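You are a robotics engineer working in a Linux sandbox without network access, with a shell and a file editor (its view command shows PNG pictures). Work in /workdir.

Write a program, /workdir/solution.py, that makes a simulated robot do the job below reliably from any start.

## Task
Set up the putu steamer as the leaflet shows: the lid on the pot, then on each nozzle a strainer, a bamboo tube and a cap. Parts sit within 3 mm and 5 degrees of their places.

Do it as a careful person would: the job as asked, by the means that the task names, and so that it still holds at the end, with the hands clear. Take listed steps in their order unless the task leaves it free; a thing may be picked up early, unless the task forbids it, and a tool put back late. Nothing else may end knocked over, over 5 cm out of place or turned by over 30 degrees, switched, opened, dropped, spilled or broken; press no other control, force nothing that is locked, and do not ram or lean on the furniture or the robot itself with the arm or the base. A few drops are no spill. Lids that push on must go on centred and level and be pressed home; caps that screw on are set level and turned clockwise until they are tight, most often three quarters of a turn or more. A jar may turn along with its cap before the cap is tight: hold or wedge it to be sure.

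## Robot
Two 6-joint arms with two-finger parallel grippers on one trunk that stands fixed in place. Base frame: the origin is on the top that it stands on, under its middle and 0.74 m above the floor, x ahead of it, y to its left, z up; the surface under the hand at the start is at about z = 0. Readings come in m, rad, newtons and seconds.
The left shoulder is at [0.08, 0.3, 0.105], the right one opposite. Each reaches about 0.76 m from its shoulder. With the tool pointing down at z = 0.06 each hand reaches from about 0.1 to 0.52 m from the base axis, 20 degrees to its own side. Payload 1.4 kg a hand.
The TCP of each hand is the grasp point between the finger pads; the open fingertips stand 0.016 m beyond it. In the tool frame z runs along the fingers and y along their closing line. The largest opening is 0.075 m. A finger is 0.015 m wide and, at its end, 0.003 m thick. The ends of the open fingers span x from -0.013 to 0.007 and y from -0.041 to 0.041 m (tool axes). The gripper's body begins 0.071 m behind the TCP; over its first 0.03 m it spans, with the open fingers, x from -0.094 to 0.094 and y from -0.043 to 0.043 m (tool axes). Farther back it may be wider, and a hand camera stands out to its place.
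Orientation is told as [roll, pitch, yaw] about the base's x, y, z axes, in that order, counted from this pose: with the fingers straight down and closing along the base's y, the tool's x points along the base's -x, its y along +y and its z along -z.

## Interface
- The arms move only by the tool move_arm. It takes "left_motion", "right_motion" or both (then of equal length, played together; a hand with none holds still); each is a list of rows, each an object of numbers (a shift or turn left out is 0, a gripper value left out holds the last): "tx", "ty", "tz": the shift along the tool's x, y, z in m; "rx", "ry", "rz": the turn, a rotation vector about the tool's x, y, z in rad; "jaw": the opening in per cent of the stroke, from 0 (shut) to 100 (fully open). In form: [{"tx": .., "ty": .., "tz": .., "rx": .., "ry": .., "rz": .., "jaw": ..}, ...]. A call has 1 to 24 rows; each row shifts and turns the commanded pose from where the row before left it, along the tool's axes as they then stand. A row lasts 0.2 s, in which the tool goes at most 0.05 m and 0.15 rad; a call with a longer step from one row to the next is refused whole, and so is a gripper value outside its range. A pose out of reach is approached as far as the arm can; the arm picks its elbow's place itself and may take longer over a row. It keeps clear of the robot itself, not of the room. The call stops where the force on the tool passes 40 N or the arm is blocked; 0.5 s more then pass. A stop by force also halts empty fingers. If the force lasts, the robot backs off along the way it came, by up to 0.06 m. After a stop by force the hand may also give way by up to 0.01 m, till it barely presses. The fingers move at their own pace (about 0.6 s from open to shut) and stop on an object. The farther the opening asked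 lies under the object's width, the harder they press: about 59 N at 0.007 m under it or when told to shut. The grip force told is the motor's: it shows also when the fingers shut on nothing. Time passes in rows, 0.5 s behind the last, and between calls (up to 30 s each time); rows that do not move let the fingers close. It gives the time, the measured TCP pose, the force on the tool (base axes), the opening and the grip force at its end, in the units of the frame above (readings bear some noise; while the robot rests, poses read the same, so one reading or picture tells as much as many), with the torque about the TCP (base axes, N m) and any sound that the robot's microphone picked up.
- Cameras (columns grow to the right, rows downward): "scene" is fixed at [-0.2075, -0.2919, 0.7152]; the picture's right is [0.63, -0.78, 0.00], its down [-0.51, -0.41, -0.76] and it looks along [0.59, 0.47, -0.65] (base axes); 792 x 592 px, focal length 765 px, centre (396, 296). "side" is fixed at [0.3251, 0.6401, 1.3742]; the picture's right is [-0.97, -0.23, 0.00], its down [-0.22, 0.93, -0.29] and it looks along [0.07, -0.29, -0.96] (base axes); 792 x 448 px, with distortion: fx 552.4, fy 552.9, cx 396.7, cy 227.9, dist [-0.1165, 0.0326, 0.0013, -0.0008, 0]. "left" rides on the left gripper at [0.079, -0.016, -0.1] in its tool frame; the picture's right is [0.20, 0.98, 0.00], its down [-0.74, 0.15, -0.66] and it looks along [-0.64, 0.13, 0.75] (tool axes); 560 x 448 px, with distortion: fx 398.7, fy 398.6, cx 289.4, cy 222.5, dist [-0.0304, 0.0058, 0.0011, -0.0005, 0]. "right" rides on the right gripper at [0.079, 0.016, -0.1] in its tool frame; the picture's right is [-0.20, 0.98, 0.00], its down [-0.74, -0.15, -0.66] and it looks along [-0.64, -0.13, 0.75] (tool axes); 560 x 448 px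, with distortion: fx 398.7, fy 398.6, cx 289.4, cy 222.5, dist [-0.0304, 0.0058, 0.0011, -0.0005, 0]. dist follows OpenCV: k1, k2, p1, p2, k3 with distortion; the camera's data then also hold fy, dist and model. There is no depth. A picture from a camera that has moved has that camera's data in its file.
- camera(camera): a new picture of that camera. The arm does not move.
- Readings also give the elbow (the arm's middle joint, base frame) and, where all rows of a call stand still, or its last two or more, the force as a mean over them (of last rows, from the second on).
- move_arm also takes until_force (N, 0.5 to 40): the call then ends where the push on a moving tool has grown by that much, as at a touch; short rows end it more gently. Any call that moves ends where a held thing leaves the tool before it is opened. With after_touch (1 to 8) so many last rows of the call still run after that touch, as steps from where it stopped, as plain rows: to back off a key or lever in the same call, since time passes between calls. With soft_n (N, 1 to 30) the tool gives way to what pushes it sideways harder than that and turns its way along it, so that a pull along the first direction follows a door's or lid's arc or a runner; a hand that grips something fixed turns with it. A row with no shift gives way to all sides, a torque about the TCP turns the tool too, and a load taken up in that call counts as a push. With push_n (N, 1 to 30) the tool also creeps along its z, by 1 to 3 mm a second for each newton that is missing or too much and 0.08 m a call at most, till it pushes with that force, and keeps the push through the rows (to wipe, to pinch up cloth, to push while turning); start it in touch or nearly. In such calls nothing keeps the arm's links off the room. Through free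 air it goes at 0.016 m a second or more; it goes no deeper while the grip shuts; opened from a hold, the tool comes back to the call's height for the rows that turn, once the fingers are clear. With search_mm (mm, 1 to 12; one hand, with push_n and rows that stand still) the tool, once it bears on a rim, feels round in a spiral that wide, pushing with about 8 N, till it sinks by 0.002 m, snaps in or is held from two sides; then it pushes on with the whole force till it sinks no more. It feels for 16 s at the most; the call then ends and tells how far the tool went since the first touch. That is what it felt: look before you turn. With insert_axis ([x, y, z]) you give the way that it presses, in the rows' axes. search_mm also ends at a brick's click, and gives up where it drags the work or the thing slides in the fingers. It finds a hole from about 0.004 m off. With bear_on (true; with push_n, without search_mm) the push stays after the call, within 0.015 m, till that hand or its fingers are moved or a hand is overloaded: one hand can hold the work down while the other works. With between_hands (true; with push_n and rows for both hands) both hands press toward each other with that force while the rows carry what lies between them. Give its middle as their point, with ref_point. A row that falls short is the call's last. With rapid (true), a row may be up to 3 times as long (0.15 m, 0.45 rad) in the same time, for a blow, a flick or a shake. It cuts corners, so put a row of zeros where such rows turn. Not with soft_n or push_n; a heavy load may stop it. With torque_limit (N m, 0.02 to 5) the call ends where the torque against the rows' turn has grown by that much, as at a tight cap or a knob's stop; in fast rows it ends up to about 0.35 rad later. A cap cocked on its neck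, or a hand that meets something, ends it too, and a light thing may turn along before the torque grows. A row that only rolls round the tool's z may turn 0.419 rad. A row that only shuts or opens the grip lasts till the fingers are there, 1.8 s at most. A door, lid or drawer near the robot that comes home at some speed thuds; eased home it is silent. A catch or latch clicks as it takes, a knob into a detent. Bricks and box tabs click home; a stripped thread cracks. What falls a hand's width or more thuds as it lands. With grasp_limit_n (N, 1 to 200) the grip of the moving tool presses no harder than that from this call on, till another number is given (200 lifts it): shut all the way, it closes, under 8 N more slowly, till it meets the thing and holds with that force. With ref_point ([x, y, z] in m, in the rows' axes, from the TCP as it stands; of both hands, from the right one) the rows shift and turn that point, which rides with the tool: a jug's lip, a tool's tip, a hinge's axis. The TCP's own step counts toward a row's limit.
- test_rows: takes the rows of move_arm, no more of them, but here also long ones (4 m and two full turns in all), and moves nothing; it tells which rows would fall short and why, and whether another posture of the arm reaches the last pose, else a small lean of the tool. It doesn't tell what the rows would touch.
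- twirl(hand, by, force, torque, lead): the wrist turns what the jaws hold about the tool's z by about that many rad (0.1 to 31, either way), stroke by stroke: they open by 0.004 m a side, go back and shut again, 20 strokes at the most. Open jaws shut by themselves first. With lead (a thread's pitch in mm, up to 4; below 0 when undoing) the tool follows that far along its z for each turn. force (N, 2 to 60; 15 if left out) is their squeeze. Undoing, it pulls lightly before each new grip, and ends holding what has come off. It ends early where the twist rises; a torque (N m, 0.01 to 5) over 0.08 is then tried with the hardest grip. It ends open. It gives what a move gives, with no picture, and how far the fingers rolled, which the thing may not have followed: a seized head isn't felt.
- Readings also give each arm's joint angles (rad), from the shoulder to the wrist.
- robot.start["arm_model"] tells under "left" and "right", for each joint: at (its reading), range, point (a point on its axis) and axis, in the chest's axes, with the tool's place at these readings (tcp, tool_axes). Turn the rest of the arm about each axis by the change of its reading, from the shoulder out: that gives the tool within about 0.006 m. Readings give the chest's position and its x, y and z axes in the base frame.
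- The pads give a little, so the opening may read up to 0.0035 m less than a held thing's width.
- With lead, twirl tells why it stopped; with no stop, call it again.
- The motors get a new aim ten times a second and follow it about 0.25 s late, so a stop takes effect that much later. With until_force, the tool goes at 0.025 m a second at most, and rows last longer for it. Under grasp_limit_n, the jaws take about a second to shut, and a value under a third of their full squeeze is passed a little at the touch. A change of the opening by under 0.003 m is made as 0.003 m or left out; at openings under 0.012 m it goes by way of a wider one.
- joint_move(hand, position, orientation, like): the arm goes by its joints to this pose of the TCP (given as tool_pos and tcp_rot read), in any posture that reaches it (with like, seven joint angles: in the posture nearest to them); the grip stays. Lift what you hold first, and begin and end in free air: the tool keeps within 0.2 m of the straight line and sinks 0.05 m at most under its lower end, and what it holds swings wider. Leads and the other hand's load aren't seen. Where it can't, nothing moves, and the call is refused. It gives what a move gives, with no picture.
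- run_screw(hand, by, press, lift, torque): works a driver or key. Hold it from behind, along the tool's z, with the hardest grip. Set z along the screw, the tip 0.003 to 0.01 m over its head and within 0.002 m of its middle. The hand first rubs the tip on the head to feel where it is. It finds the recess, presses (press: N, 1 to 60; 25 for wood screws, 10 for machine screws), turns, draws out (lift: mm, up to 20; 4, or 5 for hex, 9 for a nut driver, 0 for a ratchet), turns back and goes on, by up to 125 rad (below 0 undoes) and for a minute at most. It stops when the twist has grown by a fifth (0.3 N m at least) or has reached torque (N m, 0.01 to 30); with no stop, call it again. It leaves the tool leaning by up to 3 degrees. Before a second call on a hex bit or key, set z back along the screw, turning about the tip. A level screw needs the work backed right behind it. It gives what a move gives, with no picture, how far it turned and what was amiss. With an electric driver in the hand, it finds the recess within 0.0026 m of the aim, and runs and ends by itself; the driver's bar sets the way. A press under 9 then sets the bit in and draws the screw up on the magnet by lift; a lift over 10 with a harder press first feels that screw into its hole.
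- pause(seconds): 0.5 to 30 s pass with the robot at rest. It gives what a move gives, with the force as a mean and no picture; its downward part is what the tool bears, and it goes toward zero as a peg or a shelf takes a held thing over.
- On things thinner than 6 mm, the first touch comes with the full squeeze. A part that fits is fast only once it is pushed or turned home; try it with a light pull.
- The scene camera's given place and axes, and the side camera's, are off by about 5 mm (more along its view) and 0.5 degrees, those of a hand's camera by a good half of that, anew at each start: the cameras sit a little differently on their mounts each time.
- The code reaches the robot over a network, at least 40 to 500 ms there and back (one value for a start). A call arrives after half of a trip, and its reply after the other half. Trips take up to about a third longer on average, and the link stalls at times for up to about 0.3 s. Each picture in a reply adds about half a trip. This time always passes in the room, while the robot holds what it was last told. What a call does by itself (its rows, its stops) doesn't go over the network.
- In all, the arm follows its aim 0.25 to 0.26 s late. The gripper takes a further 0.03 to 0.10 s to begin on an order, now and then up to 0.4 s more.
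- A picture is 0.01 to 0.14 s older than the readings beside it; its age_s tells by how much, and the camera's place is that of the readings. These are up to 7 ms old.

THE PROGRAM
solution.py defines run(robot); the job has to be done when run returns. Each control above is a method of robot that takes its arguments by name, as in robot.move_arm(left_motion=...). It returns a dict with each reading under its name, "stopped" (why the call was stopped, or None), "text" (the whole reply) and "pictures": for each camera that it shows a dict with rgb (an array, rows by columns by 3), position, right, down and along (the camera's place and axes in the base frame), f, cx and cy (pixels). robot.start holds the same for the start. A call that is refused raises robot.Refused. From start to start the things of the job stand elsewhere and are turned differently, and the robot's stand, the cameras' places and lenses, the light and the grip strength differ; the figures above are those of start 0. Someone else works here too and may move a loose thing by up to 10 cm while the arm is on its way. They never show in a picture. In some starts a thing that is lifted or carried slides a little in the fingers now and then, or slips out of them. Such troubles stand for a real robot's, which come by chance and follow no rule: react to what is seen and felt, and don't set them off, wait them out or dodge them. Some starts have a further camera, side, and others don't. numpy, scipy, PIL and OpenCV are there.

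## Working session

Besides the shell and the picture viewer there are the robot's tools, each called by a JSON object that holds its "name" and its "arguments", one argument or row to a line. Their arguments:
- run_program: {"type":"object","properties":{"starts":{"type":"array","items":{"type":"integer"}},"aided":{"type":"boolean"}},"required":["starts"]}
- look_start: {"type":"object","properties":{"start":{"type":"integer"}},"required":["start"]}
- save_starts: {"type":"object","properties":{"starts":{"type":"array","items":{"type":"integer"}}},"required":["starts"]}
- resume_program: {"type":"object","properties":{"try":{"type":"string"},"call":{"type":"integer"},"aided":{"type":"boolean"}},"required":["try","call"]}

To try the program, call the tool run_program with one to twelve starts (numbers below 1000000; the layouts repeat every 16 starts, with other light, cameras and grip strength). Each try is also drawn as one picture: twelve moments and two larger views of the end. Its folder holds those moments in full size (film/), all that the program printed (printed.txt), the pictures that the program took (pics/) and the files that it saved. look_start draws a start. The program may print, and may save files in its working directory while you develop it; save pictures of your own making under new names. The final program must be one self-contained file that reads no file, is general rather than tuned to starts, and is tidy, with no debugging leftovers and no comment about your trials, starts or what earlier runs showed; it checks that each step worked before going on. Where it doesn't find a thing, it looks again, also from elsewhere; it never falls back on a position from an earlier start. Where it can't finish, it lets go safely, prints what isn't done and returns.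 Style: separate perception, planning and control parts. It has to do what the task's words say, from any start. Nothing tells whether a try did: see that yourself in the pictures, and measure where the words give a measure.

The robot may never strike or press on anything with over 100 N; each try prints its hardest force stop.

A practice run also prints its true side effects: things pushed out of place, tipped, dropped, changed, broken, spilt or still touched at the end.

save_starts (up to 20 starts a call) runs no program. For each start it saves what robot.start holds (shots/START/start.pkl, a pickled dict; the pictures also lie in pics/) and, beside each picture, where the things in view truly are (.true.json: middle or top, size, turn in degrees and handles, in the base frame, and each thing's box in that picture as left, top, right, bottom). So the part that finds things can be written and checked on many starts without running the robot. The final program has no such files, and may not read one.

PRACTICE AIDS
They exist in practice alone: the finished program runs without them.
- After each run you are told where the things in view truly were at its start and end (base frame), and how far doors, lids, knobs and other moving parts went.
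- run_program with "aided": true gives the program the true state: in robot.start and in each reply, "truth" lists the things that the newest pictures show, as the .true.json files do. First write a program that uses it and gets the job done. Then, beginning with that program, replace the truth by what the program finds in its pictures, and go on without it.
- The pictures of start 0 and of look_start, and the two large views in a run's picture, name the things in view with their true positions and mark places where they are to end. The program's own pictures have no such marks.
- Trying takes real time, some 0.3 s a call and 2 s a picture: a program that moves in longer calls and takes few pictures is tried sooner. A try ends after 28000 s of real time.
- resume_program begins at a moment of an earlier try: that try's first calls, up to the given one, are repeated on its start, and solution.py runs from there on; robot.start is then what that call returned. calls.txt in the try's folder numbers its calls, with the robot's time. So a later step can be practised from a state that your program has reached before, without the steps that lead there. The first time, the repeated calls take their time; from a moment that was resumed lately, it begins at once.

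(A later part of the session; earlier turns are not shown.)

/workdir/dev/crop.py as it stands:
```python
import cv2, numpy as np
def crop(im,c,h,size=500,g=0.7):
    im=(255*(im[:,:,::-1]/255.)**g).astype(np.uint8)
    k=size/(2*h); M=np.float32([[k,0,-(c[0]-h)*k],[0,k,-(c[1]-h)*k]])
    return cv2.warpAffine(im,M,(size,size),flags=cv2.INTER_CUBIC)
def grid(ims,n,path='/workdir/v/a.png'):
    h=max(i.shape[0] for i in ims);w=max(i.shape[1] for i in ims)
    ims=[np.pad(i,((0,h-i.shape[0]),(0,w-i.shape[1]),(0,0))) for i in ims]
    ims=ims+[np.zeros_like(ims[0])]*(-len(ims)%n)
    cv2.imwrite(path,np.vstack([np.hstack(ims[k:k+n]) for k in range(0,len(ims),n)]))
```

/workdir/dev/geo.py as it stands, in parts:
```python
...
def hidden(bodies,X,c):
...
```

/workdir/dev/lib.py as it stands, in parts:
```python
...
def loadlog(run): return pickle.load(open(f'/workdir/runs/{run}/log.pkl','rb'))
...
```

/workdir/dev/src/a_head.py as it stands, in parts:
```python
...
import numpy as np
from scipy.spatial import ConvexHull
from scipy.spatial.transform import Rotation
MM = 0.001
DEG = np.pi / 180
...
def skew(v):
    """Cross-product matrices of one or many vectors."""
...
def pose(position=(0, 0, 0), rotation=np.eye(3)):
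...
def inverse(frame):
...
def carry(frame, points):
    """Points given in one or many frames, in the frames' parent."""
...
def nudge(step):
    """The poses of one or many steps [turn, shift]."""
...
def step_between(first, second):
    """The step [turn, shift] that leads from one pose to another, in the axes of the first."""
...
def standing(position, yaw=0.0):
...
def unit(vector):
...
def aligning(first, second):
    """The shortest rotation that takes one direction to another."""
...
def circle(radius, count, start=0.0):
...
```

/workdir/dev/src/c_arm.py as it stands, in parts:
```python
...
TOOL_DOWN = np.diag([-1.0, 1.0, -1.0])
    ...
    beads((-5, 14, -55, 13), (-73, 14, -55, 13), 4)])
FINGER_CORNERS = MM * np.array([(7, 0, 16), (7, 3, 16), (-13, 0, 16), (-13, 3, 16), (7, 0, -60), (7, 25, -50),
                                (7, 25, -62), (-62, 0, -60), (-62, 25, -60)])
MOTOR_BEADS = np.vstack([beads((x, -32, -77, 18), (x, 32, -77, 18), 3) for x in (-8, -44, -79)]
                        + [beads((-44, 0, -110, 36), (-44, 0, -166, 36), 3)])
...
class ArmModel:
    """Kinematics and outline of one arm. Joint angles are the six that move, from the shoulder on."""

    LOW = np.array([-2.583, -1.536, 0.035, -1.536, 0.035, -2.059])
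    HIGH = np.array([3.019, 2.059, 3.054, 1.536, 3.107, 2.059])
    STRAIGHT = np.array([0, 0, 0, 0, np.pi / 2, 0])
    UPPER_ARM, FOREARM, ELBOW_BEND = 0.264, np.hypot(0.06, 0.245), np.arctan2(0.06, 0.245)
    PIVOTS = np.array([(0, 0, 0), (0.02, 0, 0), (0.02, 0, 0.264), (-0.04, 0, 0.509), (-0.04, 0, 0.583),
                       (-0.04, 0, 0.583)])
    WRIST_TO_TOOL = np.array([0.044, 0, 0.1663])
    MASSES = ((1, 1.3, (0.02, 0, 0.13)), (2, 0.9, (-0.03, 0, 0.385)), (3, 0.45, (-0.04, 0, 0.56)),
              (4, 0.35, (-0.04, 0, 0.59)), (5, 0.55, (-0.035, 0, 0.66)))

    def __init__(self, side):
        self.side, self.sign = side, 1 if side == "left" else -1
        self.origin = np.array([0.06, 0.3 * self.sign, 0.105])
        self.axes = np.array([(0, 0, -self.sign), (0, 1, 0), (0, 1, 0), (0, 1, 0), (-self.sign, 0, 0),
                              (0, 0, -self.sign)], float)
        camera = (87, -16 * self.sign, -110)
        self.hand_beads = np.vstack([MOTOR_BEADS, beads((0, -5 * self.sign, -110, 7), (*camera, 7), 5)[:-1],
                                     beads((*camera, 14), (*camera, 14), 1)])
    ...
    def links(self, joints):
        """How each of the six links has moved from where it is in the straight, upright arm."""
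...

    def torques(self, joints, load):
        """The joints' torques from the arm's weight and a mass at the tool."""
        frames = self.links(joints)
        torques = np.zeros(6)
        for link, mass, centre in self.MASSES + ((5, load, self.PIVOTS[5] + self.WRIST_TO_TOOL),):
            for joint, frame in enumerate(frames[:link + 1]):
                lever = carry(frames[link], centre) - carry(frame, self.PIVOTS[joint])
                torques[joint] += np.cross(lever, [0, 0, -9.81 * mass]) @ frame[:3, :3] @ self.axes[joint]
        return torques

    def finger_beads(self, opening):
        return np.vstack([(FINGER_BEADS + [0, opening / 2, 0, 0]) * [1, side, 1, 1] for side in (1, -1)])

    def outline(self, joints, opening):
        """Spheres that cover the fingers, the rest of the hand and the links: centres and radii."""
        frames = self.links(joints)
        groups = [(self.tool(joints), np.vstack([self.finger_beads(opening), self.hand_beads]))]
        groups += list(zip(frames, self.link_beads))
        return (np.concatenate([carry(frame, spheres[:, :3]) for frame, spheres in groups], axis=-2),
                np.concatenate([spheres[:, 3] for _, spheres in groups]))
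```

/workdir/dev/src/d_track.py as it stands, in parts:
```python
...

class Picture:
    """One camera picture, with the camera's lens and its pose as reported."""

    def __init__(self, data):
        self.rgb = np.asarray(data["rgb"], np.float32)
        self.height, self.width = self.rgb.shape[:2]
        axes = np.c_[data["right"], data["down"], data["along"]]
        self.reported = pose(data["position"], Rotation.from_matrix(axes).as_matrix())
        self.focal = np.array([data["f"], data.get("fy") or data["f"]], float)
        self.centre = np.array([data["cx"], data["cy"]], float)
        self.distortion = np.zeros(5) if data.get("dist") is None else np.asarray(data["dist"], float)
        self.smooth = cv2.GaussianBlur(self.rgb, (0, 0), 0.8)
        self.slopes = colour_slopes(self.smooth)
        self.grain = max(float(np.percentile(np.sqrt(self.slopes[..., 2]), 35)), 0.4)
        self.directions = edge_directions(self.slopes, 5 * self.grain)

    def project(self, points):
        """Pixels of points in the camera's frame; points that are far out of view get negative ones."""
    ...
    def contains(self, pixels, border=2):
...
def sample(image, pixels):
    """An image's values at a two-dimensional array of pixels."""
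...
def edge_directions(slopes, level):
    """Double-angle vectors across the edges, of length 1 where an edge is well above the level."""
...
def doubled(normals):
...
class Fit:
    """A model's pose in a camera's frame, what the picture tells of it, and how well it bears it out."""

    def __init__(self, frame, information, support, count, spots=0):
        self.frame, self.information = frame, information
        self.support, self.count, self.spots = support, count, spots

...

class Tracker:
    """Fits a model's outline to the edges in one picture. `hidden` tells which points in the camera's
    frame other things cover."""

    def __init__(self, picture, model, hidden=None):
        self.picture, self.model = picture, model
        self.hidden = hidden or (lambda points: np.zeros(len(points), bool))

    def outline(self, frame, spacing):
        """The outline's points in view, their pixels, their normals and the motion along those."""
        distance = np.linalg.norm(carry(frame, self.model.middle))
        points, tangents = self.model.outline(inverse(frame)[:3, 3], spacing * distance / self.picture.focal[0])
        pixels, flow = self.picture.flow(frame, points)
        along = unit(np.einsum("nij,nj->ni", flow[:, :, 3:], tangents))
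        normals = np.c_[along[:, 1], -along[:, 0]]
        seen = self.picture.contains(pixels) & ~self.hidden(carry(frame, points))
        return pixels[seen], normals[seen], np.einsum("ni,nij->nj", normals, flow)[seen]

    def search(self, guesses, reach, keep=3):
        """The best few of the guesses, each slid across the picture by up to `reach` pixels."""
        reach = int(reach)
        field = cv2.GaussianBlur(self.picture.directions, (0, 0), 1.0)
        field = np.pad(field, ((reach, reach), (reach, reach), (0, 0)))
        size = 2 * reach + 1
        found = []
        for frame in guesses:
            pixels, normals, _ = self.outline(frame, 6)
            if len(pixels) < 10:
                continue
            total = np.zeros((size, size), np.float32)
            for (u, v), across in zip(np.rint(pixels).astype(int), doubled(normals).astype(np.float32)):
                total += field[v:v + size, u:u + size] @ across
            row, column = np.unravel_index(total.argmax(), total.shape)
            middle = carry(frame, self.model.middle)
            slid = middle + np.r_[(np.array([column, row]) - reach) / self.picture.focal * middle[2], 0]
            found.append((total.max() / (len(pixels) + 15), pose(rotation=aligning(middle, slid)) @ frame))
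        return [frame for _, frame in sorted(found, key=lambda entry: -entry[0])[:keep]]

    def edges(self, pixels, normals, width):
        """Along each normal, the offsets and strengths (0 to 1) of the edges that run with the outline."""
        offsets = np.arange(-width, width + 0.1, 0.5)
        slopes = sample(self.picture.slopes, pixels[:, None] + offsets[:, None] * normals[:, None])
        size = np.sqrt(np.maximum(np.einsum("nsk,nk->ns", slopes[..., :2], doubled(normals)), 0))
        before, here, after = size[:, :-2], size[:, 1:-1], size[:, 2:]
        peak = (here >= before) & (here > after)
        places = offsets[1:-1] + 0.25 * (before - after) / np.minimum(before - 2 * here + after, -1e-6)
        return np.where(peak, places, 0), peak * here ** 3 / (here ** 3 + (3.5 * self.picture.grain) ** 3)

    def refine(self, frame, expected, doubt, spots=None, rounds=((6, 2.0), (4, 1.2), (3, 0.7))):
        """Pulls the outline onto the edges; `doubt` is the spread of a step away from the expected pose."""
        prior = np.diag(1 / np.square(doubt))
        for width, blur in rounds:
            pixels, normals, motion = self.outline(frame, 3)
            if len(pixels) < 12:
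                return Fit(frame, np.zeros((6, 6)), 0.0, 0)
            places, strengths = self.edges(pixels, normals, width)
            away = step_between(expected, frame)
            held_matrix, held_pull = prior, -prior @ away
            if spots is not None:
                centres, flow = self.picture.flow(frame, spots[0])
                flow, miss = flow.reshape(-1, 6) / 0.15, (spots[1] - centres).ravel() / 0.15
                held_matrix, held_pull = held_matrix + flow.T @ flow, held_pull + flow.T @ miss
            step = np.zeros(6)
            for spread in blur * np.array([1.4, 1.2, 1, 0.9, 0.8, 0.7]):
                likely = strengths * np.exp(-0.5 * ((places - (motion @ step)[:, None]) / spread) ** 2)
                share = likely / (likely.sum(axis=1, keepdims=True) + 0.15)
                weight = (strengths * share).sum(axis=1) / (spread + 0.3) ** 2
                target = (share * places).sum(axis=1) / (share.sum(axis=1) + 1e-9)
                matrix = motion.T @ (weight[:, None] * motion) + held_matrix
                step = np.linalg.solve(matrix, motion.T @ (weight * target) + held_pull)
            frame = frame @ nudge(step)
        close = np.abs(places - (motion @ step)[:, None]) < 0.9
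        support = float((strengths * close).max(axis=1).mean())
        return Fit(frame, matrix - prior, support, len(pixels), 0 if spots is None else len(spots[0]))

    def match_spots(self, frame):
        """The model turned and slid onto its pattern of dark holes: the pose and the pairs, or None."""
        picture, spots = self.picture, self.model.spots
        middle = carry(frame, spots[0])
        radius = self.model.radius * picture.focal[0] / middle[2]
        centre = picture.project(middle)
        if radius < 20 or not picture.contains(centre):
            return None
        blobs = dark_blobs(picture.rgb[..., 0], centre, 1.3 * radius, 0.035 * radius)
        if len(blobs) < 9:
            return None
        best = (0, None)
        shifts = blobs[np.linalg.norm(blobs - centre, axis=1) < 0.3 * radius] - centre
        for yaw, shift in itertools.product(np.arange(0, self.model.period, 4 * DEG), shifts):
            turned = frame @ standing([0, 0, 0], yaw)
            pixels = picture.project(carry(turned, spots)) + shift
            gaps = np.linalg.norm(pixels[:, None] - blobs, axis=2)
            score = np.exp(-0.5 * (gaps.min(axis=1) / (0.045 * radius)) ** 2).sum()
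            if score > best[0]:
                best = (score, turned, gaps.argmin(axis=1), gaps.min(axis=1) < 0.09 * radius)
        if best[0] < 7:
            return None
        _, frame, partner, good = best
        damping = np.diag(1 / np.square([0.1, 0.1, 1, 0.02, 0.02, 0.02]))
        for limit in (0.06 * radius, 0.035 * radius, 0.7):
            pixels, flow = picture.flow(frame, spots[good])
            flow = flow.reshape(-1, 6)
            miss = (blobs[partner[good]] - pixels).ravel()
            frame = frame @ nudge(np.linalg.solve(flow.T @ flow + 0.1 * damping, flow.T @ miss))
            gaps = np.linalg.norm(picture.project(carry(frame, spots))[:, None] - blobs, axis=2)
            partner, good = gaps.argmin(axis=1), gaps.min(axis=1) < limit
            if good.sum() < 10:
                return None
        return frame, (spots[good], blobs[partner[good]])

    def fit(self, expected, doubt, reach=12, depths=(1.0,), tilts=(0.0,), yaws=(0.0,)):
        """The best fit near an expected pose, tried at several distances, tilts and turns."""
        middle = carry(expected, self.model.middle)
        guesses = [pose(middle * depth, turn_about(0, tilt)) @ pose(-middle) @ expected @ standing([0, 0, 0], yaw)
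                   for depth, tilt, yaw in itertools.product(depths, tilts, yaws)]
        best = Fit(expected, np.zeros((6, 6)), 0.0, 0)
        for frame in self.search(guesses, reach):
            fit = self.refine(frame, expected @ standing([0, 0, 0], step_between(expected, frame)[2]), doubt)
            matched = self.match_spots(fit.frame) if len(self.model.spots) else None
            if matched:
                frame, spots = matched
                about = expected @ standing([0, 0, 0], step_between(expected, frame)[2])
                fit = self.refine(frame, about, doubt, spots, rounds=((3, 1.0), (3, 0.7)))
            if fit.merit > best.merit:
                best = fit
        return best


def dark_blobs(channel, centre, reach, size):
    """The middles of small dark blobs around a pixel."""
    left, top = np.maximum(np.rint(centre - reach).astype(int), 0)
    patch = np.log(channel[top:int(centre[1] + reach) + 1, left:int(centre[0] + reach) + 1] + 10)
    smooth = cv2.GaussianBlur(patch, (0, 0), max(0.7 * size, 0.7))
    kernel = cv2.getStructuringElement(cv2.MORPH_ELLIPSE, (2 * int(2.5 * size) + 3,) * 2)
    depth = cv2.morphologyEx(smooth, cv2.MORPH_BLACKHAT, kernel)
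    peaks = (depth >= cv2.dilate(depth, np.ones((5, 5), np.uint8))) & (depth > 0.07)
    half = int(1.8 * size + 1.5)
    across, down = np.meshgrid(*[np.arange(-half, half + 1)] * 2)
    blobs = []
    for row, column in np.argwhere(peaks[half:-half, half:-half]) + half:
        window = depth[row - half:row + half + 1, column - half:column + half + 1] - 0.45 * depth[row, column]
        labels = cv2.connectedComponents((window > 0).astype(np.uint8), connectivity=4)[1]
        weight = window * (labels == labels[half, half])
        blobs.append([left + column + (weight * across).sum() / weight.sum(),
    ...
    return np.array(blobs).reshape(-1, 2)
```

View /workdir/v/a.png

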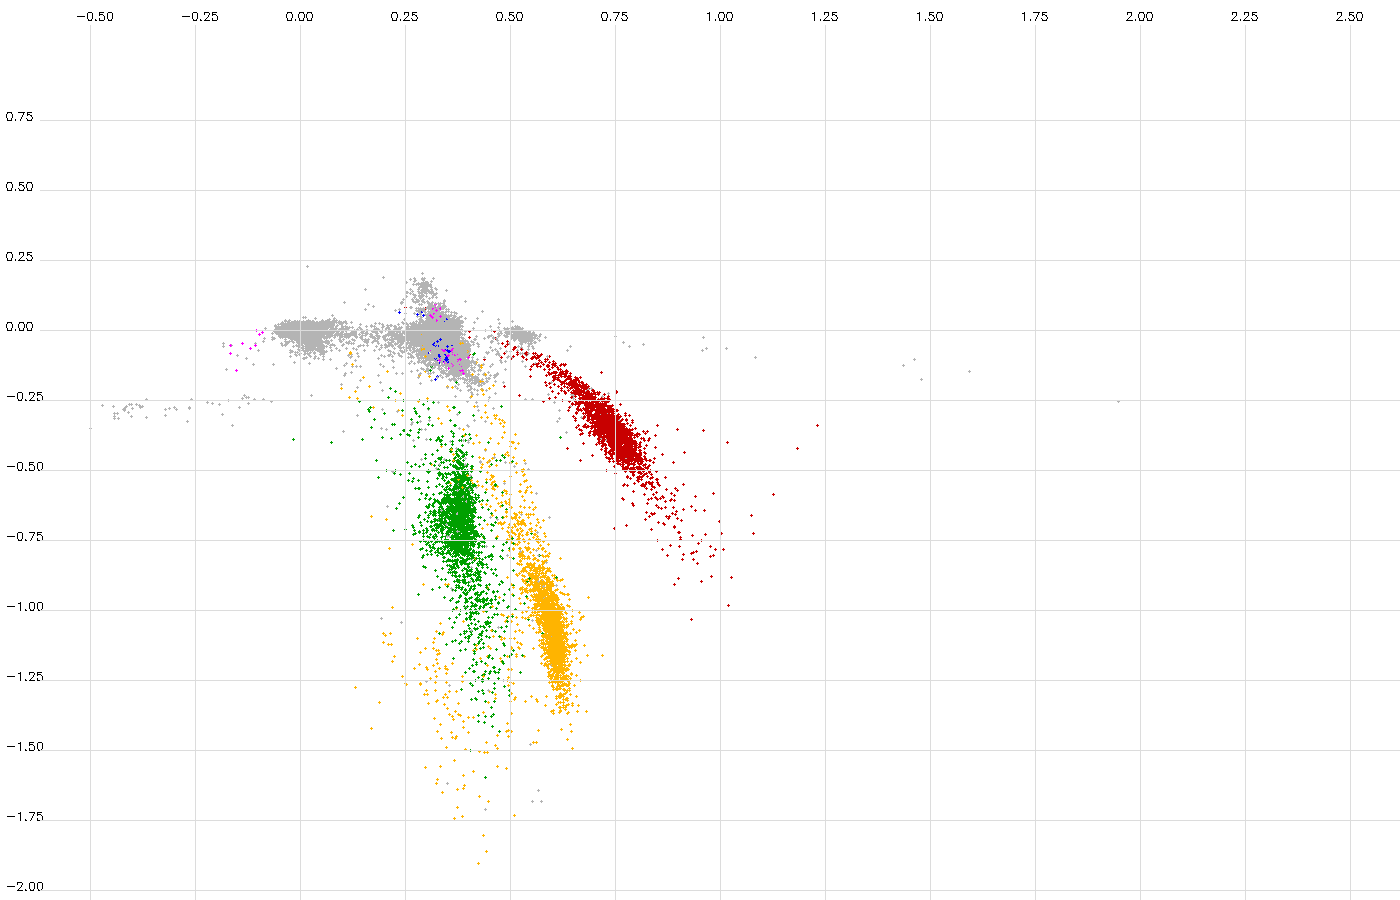

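```bash
cd /workdir/dev; python - <<'E'
s=open('src/c_arm.py').read()
a=s.index('    def torques(self'); b=s.index('    def finger_beads')
s=s[:a]+'''    def torques(self, joints, load):
        """The joints' torques from the arm's weight and a mass at the tool."""
        frames = self.links(joints)
        mass, moment, torques = load, load * carry(frames[5], self.PIVOTS[5] + self.WRIST_TO_TOOL), []
        for joint in range(5, -1, -1):
            frame = frames[joint]
            mass, moment = mass + self.MASSES[joint], moment + self.MASSES[joint] * carry(frame, self.CENTRES[joint])
            twist = np.cross(moment - mass * carry(frame, self.PIVOTS[joint]), [0, 0, -9.81])
            torques.insert(0, (twist * (frame[..., :3, :3] @ self.axes[joint])).sum(axis=-1))
        return np.stack(torques, axis=-1)

'''+s[b:]
s=s.replace('''    MASSES = ((1, 1.3, (0.02, 0, 0.13)), (2, 0.9, (-0.03, 0, 0.385)), (3, 0.45, (-0.04, 0, 0.56)),
              (4, 0.35, (-0.04, 0, 0.59)), (5, 0.55, (-0.035, 0, 0.66)))
''','''    MASSES = (0, 1.3, 0.9, 0.45, 0.35, 0.55)
    CENTRES = ((0, 0, 0), (0.02, 0, 0.13), (-0.03, 0, 0.385), (-0.04, 0, 0.56), (-0.04, 0, 0.59), (-0.035, 0, 0.66))
''')
s=s.replace('''FINGER_CORNERS = MM * np.array([(7, 0, 16), (7, 3, 16), (-13, 0, 16), (-13, 3, 16), (7, 0, -60), (7, 25, -50),
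                                (7, 25, -62), (-62, 0, -60), (-62, 25, -60)])
''','''FINGER_CORNERS = MM * np.array([(7, 0, 16), (7, 3, 16), (-11, 0, 16), (-11, 3, 16), (7, 2, -60), (7, 23, -50),
                                (7, 24, -62), (-66, 2, -60), (-66, 24, -60)])
PALM = Solid(MM * np.array(list(itertools.product((-94, 10), (-60, 60), (-66, -90)))))
''')
s=s.replace('''    def outline(self, joints, opening):''','''    def fingers(self, opening):
        return [Solid((FINGER_CORNERS + [0, opening / 2, 0]) * [1, side, 1]) for side in (1, -1)]

    def outline(self, joints, opening):''')
open('src/c_arm.py','w').write(s)
E
cat > src/b_parts.py <<'E'


# ======================================================================================================
# Models of the parts
# ======================================================================================================

class Solid:
    """The convex hull of some corners."""

    def __init__(self, corners):
        self.planes = np.unique(ConvexHull(corners).equations.round(7), axis=0)

    def distance(self, points):
        """A lower bound of the points' distances; negative inside."""
        return (points @ self.planes[:, :3].T + self.planes[:, 3]).max(axis=-1)

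    def hides(self, points, eye, margin=0.0):
        """Which points lie behind the solid, grown by a margin, for an eye at this place."""
        outside = points @ self.planes[:, :3].T + self.planes[:, 3] - margin
        rate = (eye - points) @ self.planes[:, :3].T
        crossing = -outside / np.where(np.abs(rate) < 1e-12, 1e-12, rate)
        return np.where(rate < 0, crossing, 0).max(axis=1, initial=0) < np.where(rate < 0, 1, crossing).min(axis=1)


class Beads:
    """Spheres, as rows of x, y, z and radius."""

    def __init__(self, spheres):
        self.centres, self.radii = spheres[:, :3], spheres[:, 3]

    def distance(self, points):
        return (cdist(points.reshape(-1, 3), self.centres) - self.radii).min(axis=1).reshape(points.shape[:-1])

    def hides(self, points, eye, margin=0.0):
        ray, centres = points - eye, self.centres - eye
        length = np.linalg.norm(ray, axis=1, keepdims=True)
        along = ray / length @ centres.T
        nearest = np.clip(along, 0, length)
        return ((centres ** 2).sum(axis=1) + nearest * (nearest - 2 * along) < (self.radii + margin) ** 2).any(axis=1)


class Wire:
    """Straight edges, each given by its two ends in mm."""

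    spots, period = np.zeros((0, 3)), 2 * np.pi

    def __init__(self, edges):
        self.edges = MM * np.array(edges, float)
        self.middle = self.edges.mean(axis=(0, 1))

    def outline(self, eye, spacing):
        points, tangents = [], []
        for first, last in self.edges:
            count = int(np.clip(np.linalg.norm(last - first) / spacing, 2, 40))
            points.append(first + (np.arange(count)[:, None] + 0.5) / count * (last - first))
            tangents.append(np.tile(unit(last - first), (count, 1)))
        return np.vstack(points), np.vstack(tangents)


class Part:
    """A kind of part, made of round bodies with upright axes; its origin is the middle of its foot.

    All measures are given in mm.
    bodies: (x, y, profile) with the profile's (radius, height) from the bottom up;
    rings: (x, y, radius, height) of the circles that show as edges;
    patch: the lower and upper height of the widest stretch that shows the part's colour;
    grip: the width where it is held, and how far above the foot the fingers end;
    spots: the middles of small dark holes;
    period: the turn after which the part looks the same, if there is a least one.
    """

    def __init__(self, name, count, colour, bodies, rings, patch, grip=(0, 0), mass=0.0, spots=(), period=None):
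        self.name, self.count, self.colour, self.mass, self.period = name, count, colour, mass, period
        self.cones = MM * np.array([(x, y, *low, *high) for x, y, profile in bodies
                                    for low, high in zip(profile, profile[1:]) if high[1] > low[1]], float)
        self.rings = MM * np.array(rings, float)
        self.patch = MM * np.array(patch, float)
        self.grip_width, self.grip_height = MM * np.array(grip, float)
        self.spots = MM * np.array(spots, float).reshape(-1, 3)
        self.radius = self.cones[:, [2, 4]].max()
        self.height = self.cones[:, 5].max()
        self.middle = np.array([0, 0, self.height / 2])

    def outline(self, eye, spacing):
        """Points and tangents of the edges that an eye at this place (in the part's frame) sees."""
        points, tangents = [], []
        for x, y, radius, height in self.rings:
            around = circle(1.0, 2 * int(np.clip(np.pi * radius / spacing, 5, 70)))
            points.append([x, y, height] + radius * around)
            tangents.append(around @ skew([0, 0, -1]))
        for x, y, low_radius, low, high_radius, high in self.cones:
            slope = (high_radius - low_radius) / (high - low)
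            reach = (low_radius + slope * (eye[2] - low)) / max(np.hypot(eye[0] - x, eye[1] - y), 1e-6)
            count = min(int((high - low) / spacing), 20)
            if abs(reach) >= 1 or count == 0:
                continue
            for side in (1, -1):
                out = circle(1.0, 1, np.arctan2(eye[1] - y, eye[0] - x) + side * np.arccos(reach))[0]
                along = slope * out + [0, 0, 1]
                rise = (np.arange(count) + 0.5) / count * (high - low)
                points.append([x, y, low] + low_radius * out + rise[:, None] * along)
                tangents.append(np.tile(unit(along), (count, 1)))
        points, tangents = np.vstack(points), np.vstack(tangents)
        seen = ~self.hides(points, eye, -0.2 * MM)
        return points[seen], tangents[seen]

    def hides(self, points, eye, margin=0.0):
        """Which points lie behind the part, grown by a margin, for an eye at this place."""
        x, y, low_radius, low, high_radius, high = self.cones.T
        ray = eye - points
        rise = np.where(np.abs(ray[:, 2:]) < 1e-9, 1e-9, ray[:, 2:])
        ends = (low - max(margin, 0) - points[:, 2:]) / rise, (high + margin - points[:, 2:]) / rise
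        first, last = np.clip(np.minimum(*ends), 0, 1), np.clip(np.maximum(*ends), 0, 1)
        slope = (high_radius - low_radius) / (high - low)
        radius, growth = low_radius + margin + slope * (points[:, 2:] - low), slope * rise
        dx, dy = points[:, :1] - x, points[:, 1:2] - y
        a = ray[:, :1] ** 2 + ray[:, 1:2] ** 2 - growth ** 2
        b = dx * ray[:, :1] + dy * ray[:, 1:2] - radius * growth
        c = dx ** 2 + dy ** 2 - radius ** 2
        nearest = np.clip(-b / np.maximum(a, 1e-12), first, last)
        inside = np.minimum.reduce([(a * s + 2 * b) * s + c for s in (first, nearest, last)]) < 0
        return (inside & (last > first)).any(axis=1)

    def distance(self, points):
        """A lower bound of the points' distances; negative inside."""
        x, y, low_radius, low, high_radius, high = self.cones.T
        slope = (high_radius - low_radius) / (high - low)
        out, height = np.hypot(points[..., :1] - x, points[..., 1:2] - y), points[..., 2:]
        beside = np.maximum(out - np.maximum(low_radius, high_radius), 0)
        beyond = np.maximum(low - height, height - high)
        flank = (out - low_radius - slope * (height - low)) / np.hypot(1, slope)
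        return np.maximum(flank, np.where(beyond > 0, np.hypot(beside, beyond), beyond)).min(axis=-1)

    def beads(self):
        """Spheres that cover the part where it may meet something."""
        size = min(self.radius, self.height) / 2
        levels = np.linspace(size, self.height - size, int(self.height / size) - 1)
        ring = circle(self.radius - size, int(2.5 * self.radius / size) + 3)
        return np.array([(x, y, level, 1.15 * size) for x, y, _ in ring for level in levels])


NOZZLES = circle(62.0, 3)[:, :2]
POT = Part("pot", 1, "grey", bodies=[(0, 0, [(100, 0), (100, 75)])], rings=[(0, 0, 100, 75), (0, 0, 98, 75)],
           patch=(75, 75))
LID = Part("lid", 1, "grey",
           bodies=[(0, 0, [(97, 0), (97, 8), (104, 8), (104, 11)]),
                   (0, 0, [(7.9, 11), (11.9, 19.5), (11.9, 34), (9, 37)])]
           + [(x, y, [(17.4, 11), (17.4, 21), (15.4, 23), (4.9, 23), (4.9, 29), (3, 31.2)]) for x, y in NOZZLES],
           rings=[(0, 0, 104, 11), (0, 0, 104, 8), (0, 0, 7.9, 11), (0, 0, 9, 37)]
           + [(x, y, *ring) for x, y in NOZZLES for ring in ((17.4, 21), (15.4, 23), (2.3, 31.25))],
           patch=(10, 11), grip=(24, 15), mass=0.45, period=120 * DEG)
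STRAINER = Part("strainer", 3, "brass", bodies=[(0, 0, [(16, 0), (16, 11.5), (14.5, 13)])],
                rings=[(0, 0, 16, 0), (0, 0, 16, 11.5)], patch=(8, 13), grip=(32, 2.5), mass=0.06,
                spots=np.vstack([circle(0, 1), circle(5.5, 6), circle(11, 12)]) + [0, 0, 13.1])
TUBE = Part("tube", 3, "bamboo", bodies=[(0, 0, [(23, 0), (23, 80)])],
            rings=[(0, 0, 23, 0), (0, 0, 23.1, 39.5), (0, 0, 23.1, 41.5), (0, 0, 23, 80), (0, 0, 19.3, 80)],
            patch=(0, 80), grip=(46, 46), mass=0.04)
CAP = Part("cap", 3, "wood",
           bodies=[(0, 0, [(17.5, 0), (17.5, 8), (23.5, 8), (23.5, 12), (7, 16.5), (8, 20), (8, 28), (6, 30)])],
           rings=[(0, 0, 23.5, 8), (0, 0, 23.5, 12), (0, 0, 8, 28), (0, 0, 6, 30)],
           patch=(8, 12), grip=(16, 18.5), mass=0.02)
PARTS = (LID, POT, TUBE, CAP, STRAINER)

LEAFLET_FACE = np.array([(-210, -96, 3), (210, -96, 3), (210, 51, 263), (-210, 51, 263)])
LEAFLET_EDGES = Wire(np.stack([LEAFLET_FACE, np.roll(LEAFLET_FACE, 1, axis=0)], axis=1))
LEAFLET = Solid(MM * np.vstack([LEAFLET_FACE, [(-210, 97, 0), (210, 97, 0)]]))
E
sed -i 's/^from scipy.spatial import ConvexHull/from scipy.spatial import ConvexHull\nfrom scipy.spatial.distance import cdist/' src/a_head.py
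python - <<'E'
s=open('/workdir/dev/src/d_track.py').read()
a=s.index('class Tracker:'); b=s.index('def dark_blobs')
s=s[:a]+'''class Tracker:
    """Fits a model's outline to the edges in one picture. `hidden` tells which points in the camera's
    frame other things cover."""

    def __init__(self, picture, model, hidden):
        self.picture, self.model, self.hidden = picture, model, hidden

    def outline(self, frame, spacing):
        """The pixels of the outline's points in view, their normals, and their flow with a step of the model."""
        distance = np.linalg.norm(carry(frame, self.model.middle))
        points, tangents = self.model.outline(inverse(frame)[:3, 3], spacing * distance / self.picture.focal[0])
        pixels, flow = self.picture.flow(frame, points)
        along = unit(np.einsum("nij,nj->ni", flow[:, :, 3:], tangents))
        seen = self.picture.contains(pixels) & ~self.hidden(carry(frame, points))
        return pixels[seen], np.c_[along[:, 1], -along[:, 0]][seen], flow[seen]

    def guesses(self, expected, doubt):
        """Poses that span the ways in which the outline may be deformed, and how far it may have slid."""
        _, normals, flow = self.outline(expected, 6)
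        if len(normals) < 8:
            return [], 0
        root = np.linalg.cholesky(doubt)
        motion = np.einsum("ni,nij->nj", normals, flow) @ root
        slide = np.linalg.lstsq(normals, motion, rcond=0.05)[0]
        _, sizes, modes = np.linalg.svd((motion - normals @ slide) / np.sqrt(len(normals)), full_matrices=False)
        for pitch in (1.5, 2, 3, 4, 6, 9, 15, 30):
            counts = np.rint(2.2 * sizes / pitch).astype(int)
            if np.prod(2 * counts + 1) <= 100:
                break
        grid = np.array(list(itertools.product(*[np.arange(-n, n + 1) * 2.2 / max(n, 1) for n in counts])))
        grid = grid[np.linalg.norm(grid, axis=1) < 3.2]
        return expected @ nudge(grid @ modes @ root.T), np.clip(3 * np.linalg.norm(slide, 2), 3, 60)

    def search(self, guesses, reach, keep=2):
        """The best few of the guesses, each slid across the picture by up to `reach` pixels."""
        reach = int(reach)
        field = np.pad(self.picture.directions, ((reach, reach), (reach, reach), (0, 0)))
        size = 2 * reach + 1
        found = []
        for frame in guesses:
            pixels, normals, _ = self.outline(frame, 6)
            if len(pixels) < 8:
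                continue
            total = np.zeros((size, size), np.float32)
            for (u, v), across in zip(np.rint(pixels).astype(int), doubled(normals).astype(np.float32)):
                total += field[v:v + size, u:u + size] @ across
            row, column = np.unravel_index(total.argmax(), total.shape)
            middle = carry(frame, self.model.middle)
            slid = middle + np.r_[(np.array([column, row]) - reach) / self.picture.focal * middle[2], 0]
            found.append((total.max() / (len(pixels) + 15), pose(rotation=aligning(middle, slid)) @ frame))
        return [frame for _, frame in sorted(found, key=lambda entry: -entry[0])[:keep]]

    def edges(self, pixels, normals, width):
        """Along each normal, the offsets and strengths (0 to 1) of the edges that run with the outline."""
        offsets = np.arange(-width, width + 0.1, 0.5)
        slopes = sample(self.picture.slopes, pixels[:, None] + offsets[:, None] * normals[:, None])
        size = np.sqrt(np.maximum(np.einsum("nsk,nk->ns", slopes[..., :2], doubled(normals)), 0))
        before, here, after = size[:, :-2], size[:, 1:-1], size[:, 2:]
        peak = (here >= before) & (here > after)
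        places = offsets[1:-1] + 0.25 * (before - after) / np.minimum(before - 2 * here + after, -1e-6)
        return np.where(peak, places, 0), peak * here ** 3 / (here ** 3 + (3.5 * self.picture.grain) ** 3)

    def refine(self, frame, expected, doubt, spots=None, rounds=((6, 2.0), (4, 1.2), (3, 0.7))):
        """Pulls the outline onto the edges; `doubt` is the covariance of a step from the expected pose."""
        prior = np.linalg.inv(doubt)
        for width, blur in rounds:
            pixels, normals, flow = self.outline(frame, 3)
            if len(pixels) < 12:
                return Fit(frame)
            motion = np.einsum("ni,nij->nj", normals, flow)
            places, strengths = self.edges(pixels, normals, width)
            held_matrix, held_pull = prior, -prior @ step_between(expected, frame)
            if spots is not None:
                centres, flow = self.picture.flow(frame, spots[0])
                flow, miss = flow.reshape(-1, 6) / 0.3, (spots[1] - centres).ravel() / 0.3
                blind = across(flow[:, 2])
                held_matrix, held_pull = held_matrix + flow.T @ blind @ flow, held_pull + flow.T @ blind @ miss
            step = np.zeros(6)
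            for spread in blur * np.array([1.4, 1.2, 1, 0.9, 0.8, 0.7]):
                likely = strengths * np.exp(-0.5 * ((places - (motion @ step)[:, None]) / spread) ** 2)
                share = likely / (likely.sum(axis=1, keepdims=True) + 0.15)
                weight = (strengths * share).sum(axis=1) / (spread + 0.3) ** 2
                target = (share * places).sum(axis=1) / (share.sum(axis=1) + 1e-9)
                matrix = motion.T @ (weight[:, None] * motion) + held_matrix
                step = np.linalg.solve(matrix, motion.T @ (weight * target) + held_pull)
            frame = frame @ nudge(step)
        close = np.abs(places - (motion @ step)[:, None]) < 0.9
        support = float((strengths * close).max(axis=1).mean())
        return Fit(frame, matrix - prior, support, len(pixels), 0 if spots is None else len(spots[0]))

    def match_spots(self, frame):
        """The model slid onto its pattern of dark holes: the pose and the pairs of points and pixels, or None."""
        picture, spots = self.picture, self.model.spots
        middle = carry(frame, spots[0])
        radius = self.model.radius * picture.focal[0] / middle[2]
        centre = picture.project(middle)
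        if radius < 20 or not picture.contains(centre):
            return None
        blobs = dark_blobs(picture.rgb[..., 0], centre, 1.3 * radius, 0.035 * radius)
        if len(blobs) < 9:
            return None
        best = (0, None)
        shifts = blobs[np.linalg.norm(blobs - centre, axis=1) < 0.3 * radius] - centre
        for yaw, shift in itertools.product(np.arange(0, 60, 4) * DEG, shifts):
            turned = frame @ standing([0, 0, 0], yaw)
            gaps = cdist(picture.project(carry(turned, spots)) + shift, blobs)
            score = np.exp(-0.5 * (gaps.min(axis=1) / (0.045 * radius)) ** 2).sum()
            if score > best[0]:
                best = (score, turned, gaps.argmin(axis=1), gaps.min(axis=1) < 0.09 * radius)
        if best[0] < 7:
            return None
        _, turned, partner, good = best
        damping = np.diag(1 / np.square([0.1, 0.1, 1, 0.02, 0.02, 0.02]))
        for limit in (0.06 * radius, 0.035 * radius, 0.7):
            pixels, flow = picture.flow(turned, spots[good])
            flow = flow.reshape(-1, 6)
            miss = (blobs[partner[good]] - pixels).ravel()
            turned = turned @ nudge(np.linalg.solve(flow.T @ flow + 0.1 * damping, flow.T @ miss))
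            gaps = cdist(picture.project(carry(turned, spots)), blobs)
            partner, good = gaps.argmin(axis=1), gaps.min(axis=1) < limit
            if good.sum() < 10:
                return None
        back = standing([0, 0, 0], step_between(frame, turned)[2])
        return turned @ inverse(back), (carry(back, spots[good]), blobs[partner[good]])

    def fit(self, expected, doubt):
        """The best fit near an expected pose; `doubt` is the covariance of a step from that pose."""
        best = Fit(expected)
        loose = 9 * doubt + np.diag(np.square([2 * DEG] * 3 + [2 * MM] * 3))
        for frame in self.search(*self.guesses(expected, doubt)):
            fit = self.refine(frame, expected, loose)
            matched = self.match_spots(fit.frame) if len(self.model.spots) else None
            if matched:
                fit = self.refine(matched[0], expected, loose, matched[1], rounds=((3, 1.0), (3, 0.7)))
            if fit.merit > best.merit:
                best = fit
        return best


def across(direction):
    """The matrix that takes a direction's share out of vectors."""
    return np.eye(len(direction)) - np.outer(unit(direction), unit(direction))


'''+s[b:]
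s=s.replace('''    def __init__(self, frame, information, support, count, spots=0):''','''    def __init__(self, frame, information=np.zeros((6, 6)), support=0.0, count=0, spots=0):''')
s=s.replace('''        self.directions = edge_directions(self.slopes, 5 * self.grain)''','''        self.directions = cv2.GaussianBlur(edge_directions(self.slopes, 5 * self.grain), (0, 0), 1.0)''')
s=s.replace('''            for (u, v), across in zip(np.rint(pixels).astype(int), doubled(normals).astype(np.float32)):
                total += field[v:v + size, u:u + size] @ across''','''            for (u, v), direction in zip(np.rint(pixels).astype(int), doubled(normals).astype(np.float32)):
                total += field[v:v + size, u:u + size] @ direction''')
open('/workdir/dev/src/d_track.py','w').write(s)
E
cat > src/f_world.py <<'E'


# ======================================================================================================
# Perception: what is known of the arms, the cameras and the things
# ======================================================================================================

def spreads(tilt, yaw, flat, height):
    """The spread of a step [turn, shift], from degrees and mm."""
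    return np.array([tilt * DEG, tilt * DEG, yaw * DEG, flat * MM, flat * MM, height * MM])


class Belief:
    """A Kalman filter over small corrections, which are handed out in blocks."""

    def __init__(self):
        self.mean, self.covariance = np.zeros(0), np.zeros((0, 0))

    def add(self, spread):
        block = slice(len(self.mean), len(self.mean) + len(spread))
        self.mean, self.covariance = np.pad(self.mean, (0, len(spread))), np.pad(self.covariance, (0, len(spread)))
        self.fade(block, 0, spread)
        return block

    def fade(self, block, keep, spread):
        """Keeps a share of a block's values and adds new doubt to them."""
        keep = np.broadcast_to(keep, len(spread))
        self.mean[block] *= keep
        self.covariance[block] *= keep[:, None]
        self.covariance[:, block] *= keep
        self.covariance[block, block] += np.diag(np.square(spread))

    def linear(self, function, state):
        values = function(state + 1e-6 * np.eye(len(state) + 1, len(state), -1))
        return values[0], (values[1:] - values[0]).T / 1e-6

    def predict(self, frame_of):
        """A pose that depends on the state, and the covariance of a step from it."""
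        frame = frame_of(self.mean)
        slope = self.linear(lambda states: step_between(frame, frame_of(states)), self.mean)[1]
        return frame, slope @ self.covariance @ slope.T + 1e-12 * np.eye(6)

    def observe(self, miss_of, information, gate=np.inf):
        """Takes in that a function of the state is zero, unless that is too unlikely. Tells whether it did."""
        sizes, directions = np.linalg.eigh(information)
        root = np.sqrt(np.maximum(sizes, 0))[:, None] * directions.T
        state = self.mean
        for _ in range(2):
            miss, slope = (root @ value for value in self.linear(miss_of, state))
            miss = miss + slope @ (self.mean - state)
            weight = np.linalg.inv(slope @ self.covariance @ slope.T + np.eye(len(miss)))
            gain = self.covariance @ slope.T @ weight
            state = self.mean - gain @ miss
        self.surprise = miss @ weight @ miss
        if self.surprise > gate:
            return False
        self.mean = state
        self.covariance = self.covariance - gain @ slope @ self.covariance
        self.covariance = (self.covariance + self.covariance.T) / 2
        return True


class Arm:
    """One arm's readings, and how its true posture differs from them: by offsets of the joints, their
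    sag under load, their play, the footing of the arm and the seat of its camera."""

    PLAY = DEG * np.array([0.15, 0.07, 0.07, 0.1, 0.12, 0.15])
    SAG = DEG * np.array([0, 0.15, 0.2, 0.4, 0.4, 0.4])

    def __init__(self, side, belief, start):
        self.side, self.belief, self.model = side, belief, ArmModel(side)
        self.offsets = belief.add(np.full(6, 2 * DEG))
        self.sag = belief.add(self.SAG + 1e-6)
        self.play = belief.add(self.PLAY)
        self.footing = belief.add(spreads(0.4, 0.4, 2.5, 2))
        self.seat = belief.add(spreads(0.35, 0.35, 2.5, 2.5))
        self.load = 0.0
        self.opening = start[side + "_finger_gap"]
        self.joints = self.model.solve(read_pose(start, side))
        self.mount = inverse(read_pose(start, side)) @ reported_pose(start["pictures"][side])

    def note(self, reading):
        """Takes in a new reading of the tool's pose."""
        joints = self.model.solve(reading)
        if np.isnan(joints).any():
            return
        moved = np.abs(joints - self.joints)
        keep = np.exp(-moved / 0.02 - moved.sum() / 0.3)
        self.belief.fade(self.play, keep, self.PLAY * np.sqrt(1 - keep ** 2))
        self.belief.fade(self.offsets, 1, 0.03 * DEG * np.sqrt(moved))
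        self.joints = joints

    def errors(self, joints, state):
        sag = (self.SAG + state[..., self.sag]) * self.model.torques(joints, self.load)
        return state[..., self.offsets] + state[..., self.play] + sag

    def root(self, state):
        foot = self.model.origin * [1, 1, 0]
        return pose(foot) @ nudge(state[..., self.footing]) @ pose(-foot)

    def tool(self, joints=None, state=None):
        """The tool's true pose at these readings of the joints, or at the last ones."""
        joints = self.joints if joints is None else joints
        state = self.belief.mean if state is None else state
        return self.root(state) @ self.model.tool(joints + self.errors(joints, state))

    def lens(self, state=None):
        """The camera's pose in the tool's frame."""
        return self.mount @ nudge((self.belief.mean if state is None else state)[..., self.seat])

    def solve(self, tool):
        """The readings of the joints at which the tool truly has one or many poses."""
        state = self.belief.mean
        joints = true = self.model.solve(inverse(self.root(state)) @ tool)
        for _ in range(2):
            joints = true - self.errors(joints, state)
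        return joints

    def outline(self, joints, opening):
        state = self.belief.mean
        centres, radii = self.model.outline(joints + self.errors(joints, state), opening)
        return carry(self.root(state), centres), radii

    def beads(self):
        return Beads(np.column_stack(self.outline(self.joints, self.opening)))


def read_pose(reply, side):
    return pose(reply[side + "_tool_pos"], Rotation.from_euler("xyz", reply[side + "_tcp_rot"]).as_matrix() @ TOOL_DOWN)


class Thing:
    """One part: its pose in the room, or in the tool's frame while an arm holds it."""

    def __init__(self, part, belief, frame, spread):
        self.part, self.belief, self.anchor = part, belief, frame
        self.block = belief.add(spread)
        self.holder = None
        self.seat = None
        self.credit = 0.0

    def local(self, state=None):
        return self.anchor @ nudge((self.belief.mean if state is None else state)[..., self.block])

    def frame(self, state=None):
        return self.holder.tool(state=state) @ self.local(state) if self.holder else self.local(state)

    @property
    def position(self):
        return self.frame()[:3, 3]

    def put(self, frame, spread, holder=None):
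        """Starts afresh from a pose in the room."""
        self.anchor = inverse(holder.tool()) @ frame if holder else frame
        self.belief.fade(self.block, 0, spread)
        self.holder = holder

    def loosen(self, spread):
        self.belief.fade(self.block, 1, spread)


class World:
    """The arms, the fixed cameras, the parts that have been found and the leaflet."""

    def __init__(self, start):
        self.belief = Belief()
        self.arms = {side: Arm(side, self.belief, start) for side in ("left", "right")}
        self.fixed = {name: (reported_pose(data), self.belief.add(spreads(0.6, 0.6, 6, 12)))
                      for name, data in start["pictures"].items() if name not in self.arms}
        self.things = []
        self.leaflet = None

    def camera(self, name, state=None):
        state = self.belief.mean if state is None else state
        if name in self.arms:
            return self.arms[name].tool(state=state) @ self.arms[name].lens(state)
        reported, block = self.fixed[name]
        return reported @ nudge(state[..., block])

    def of(self, part):
        return [thing for thing in self.things if thing.part is part]

    def bodies(self, without=()):
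        """The things and the leaflet, as pairs of a shape and its pose."""
        pairs = [(thing.part, thing.frame()) for thing in self.things if thing not in without]
        return pairs + ([] if self.leaflet is None else [(LEAFLET, self.leaflet)])
E
python - <<'E'
s=open('/workdir/dev/src/d_track.py').read()
s=s.replace('''        axes = np.c_[data["right"], data["down"], data["along"]]
        self.reported = pose(data["position"], Rotation.from_matrix(axes).as_matrix())
''','''        self.reported = reported_pose(data)
''')
s=s.replace('''class Picture:''','''def reported_pose(data):
    return pose(data["position"], Rotation.from_matrix(np.c_[data["right"], data["down"], data["along"]]).as_matrix())


class Picture:''')
open('/workdir/dev/src/d_track.py','w').write(s)
E
python -c "
from lib import *
log=loadlog('005_start0'); print(log[3][1]['text'][:900]); r=log[3][1]; print(r.keys()); print([ (k,v) for k,v in log[4][1]['pictures']['left'].items() if k!='rgb'] if log[4][1].get('pictures') else log[4][0]); print(LID.beads().shape,TUBE.beads().shape,CAP.beads().shape,STRAINER.beads().shape)
"
```

```text
taken
dict_keys(['stopped', 'text', 'taken', 'truth', 'pictures'])
p
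(17, 4) (40, 4) (8, 4) (9, 4)
```

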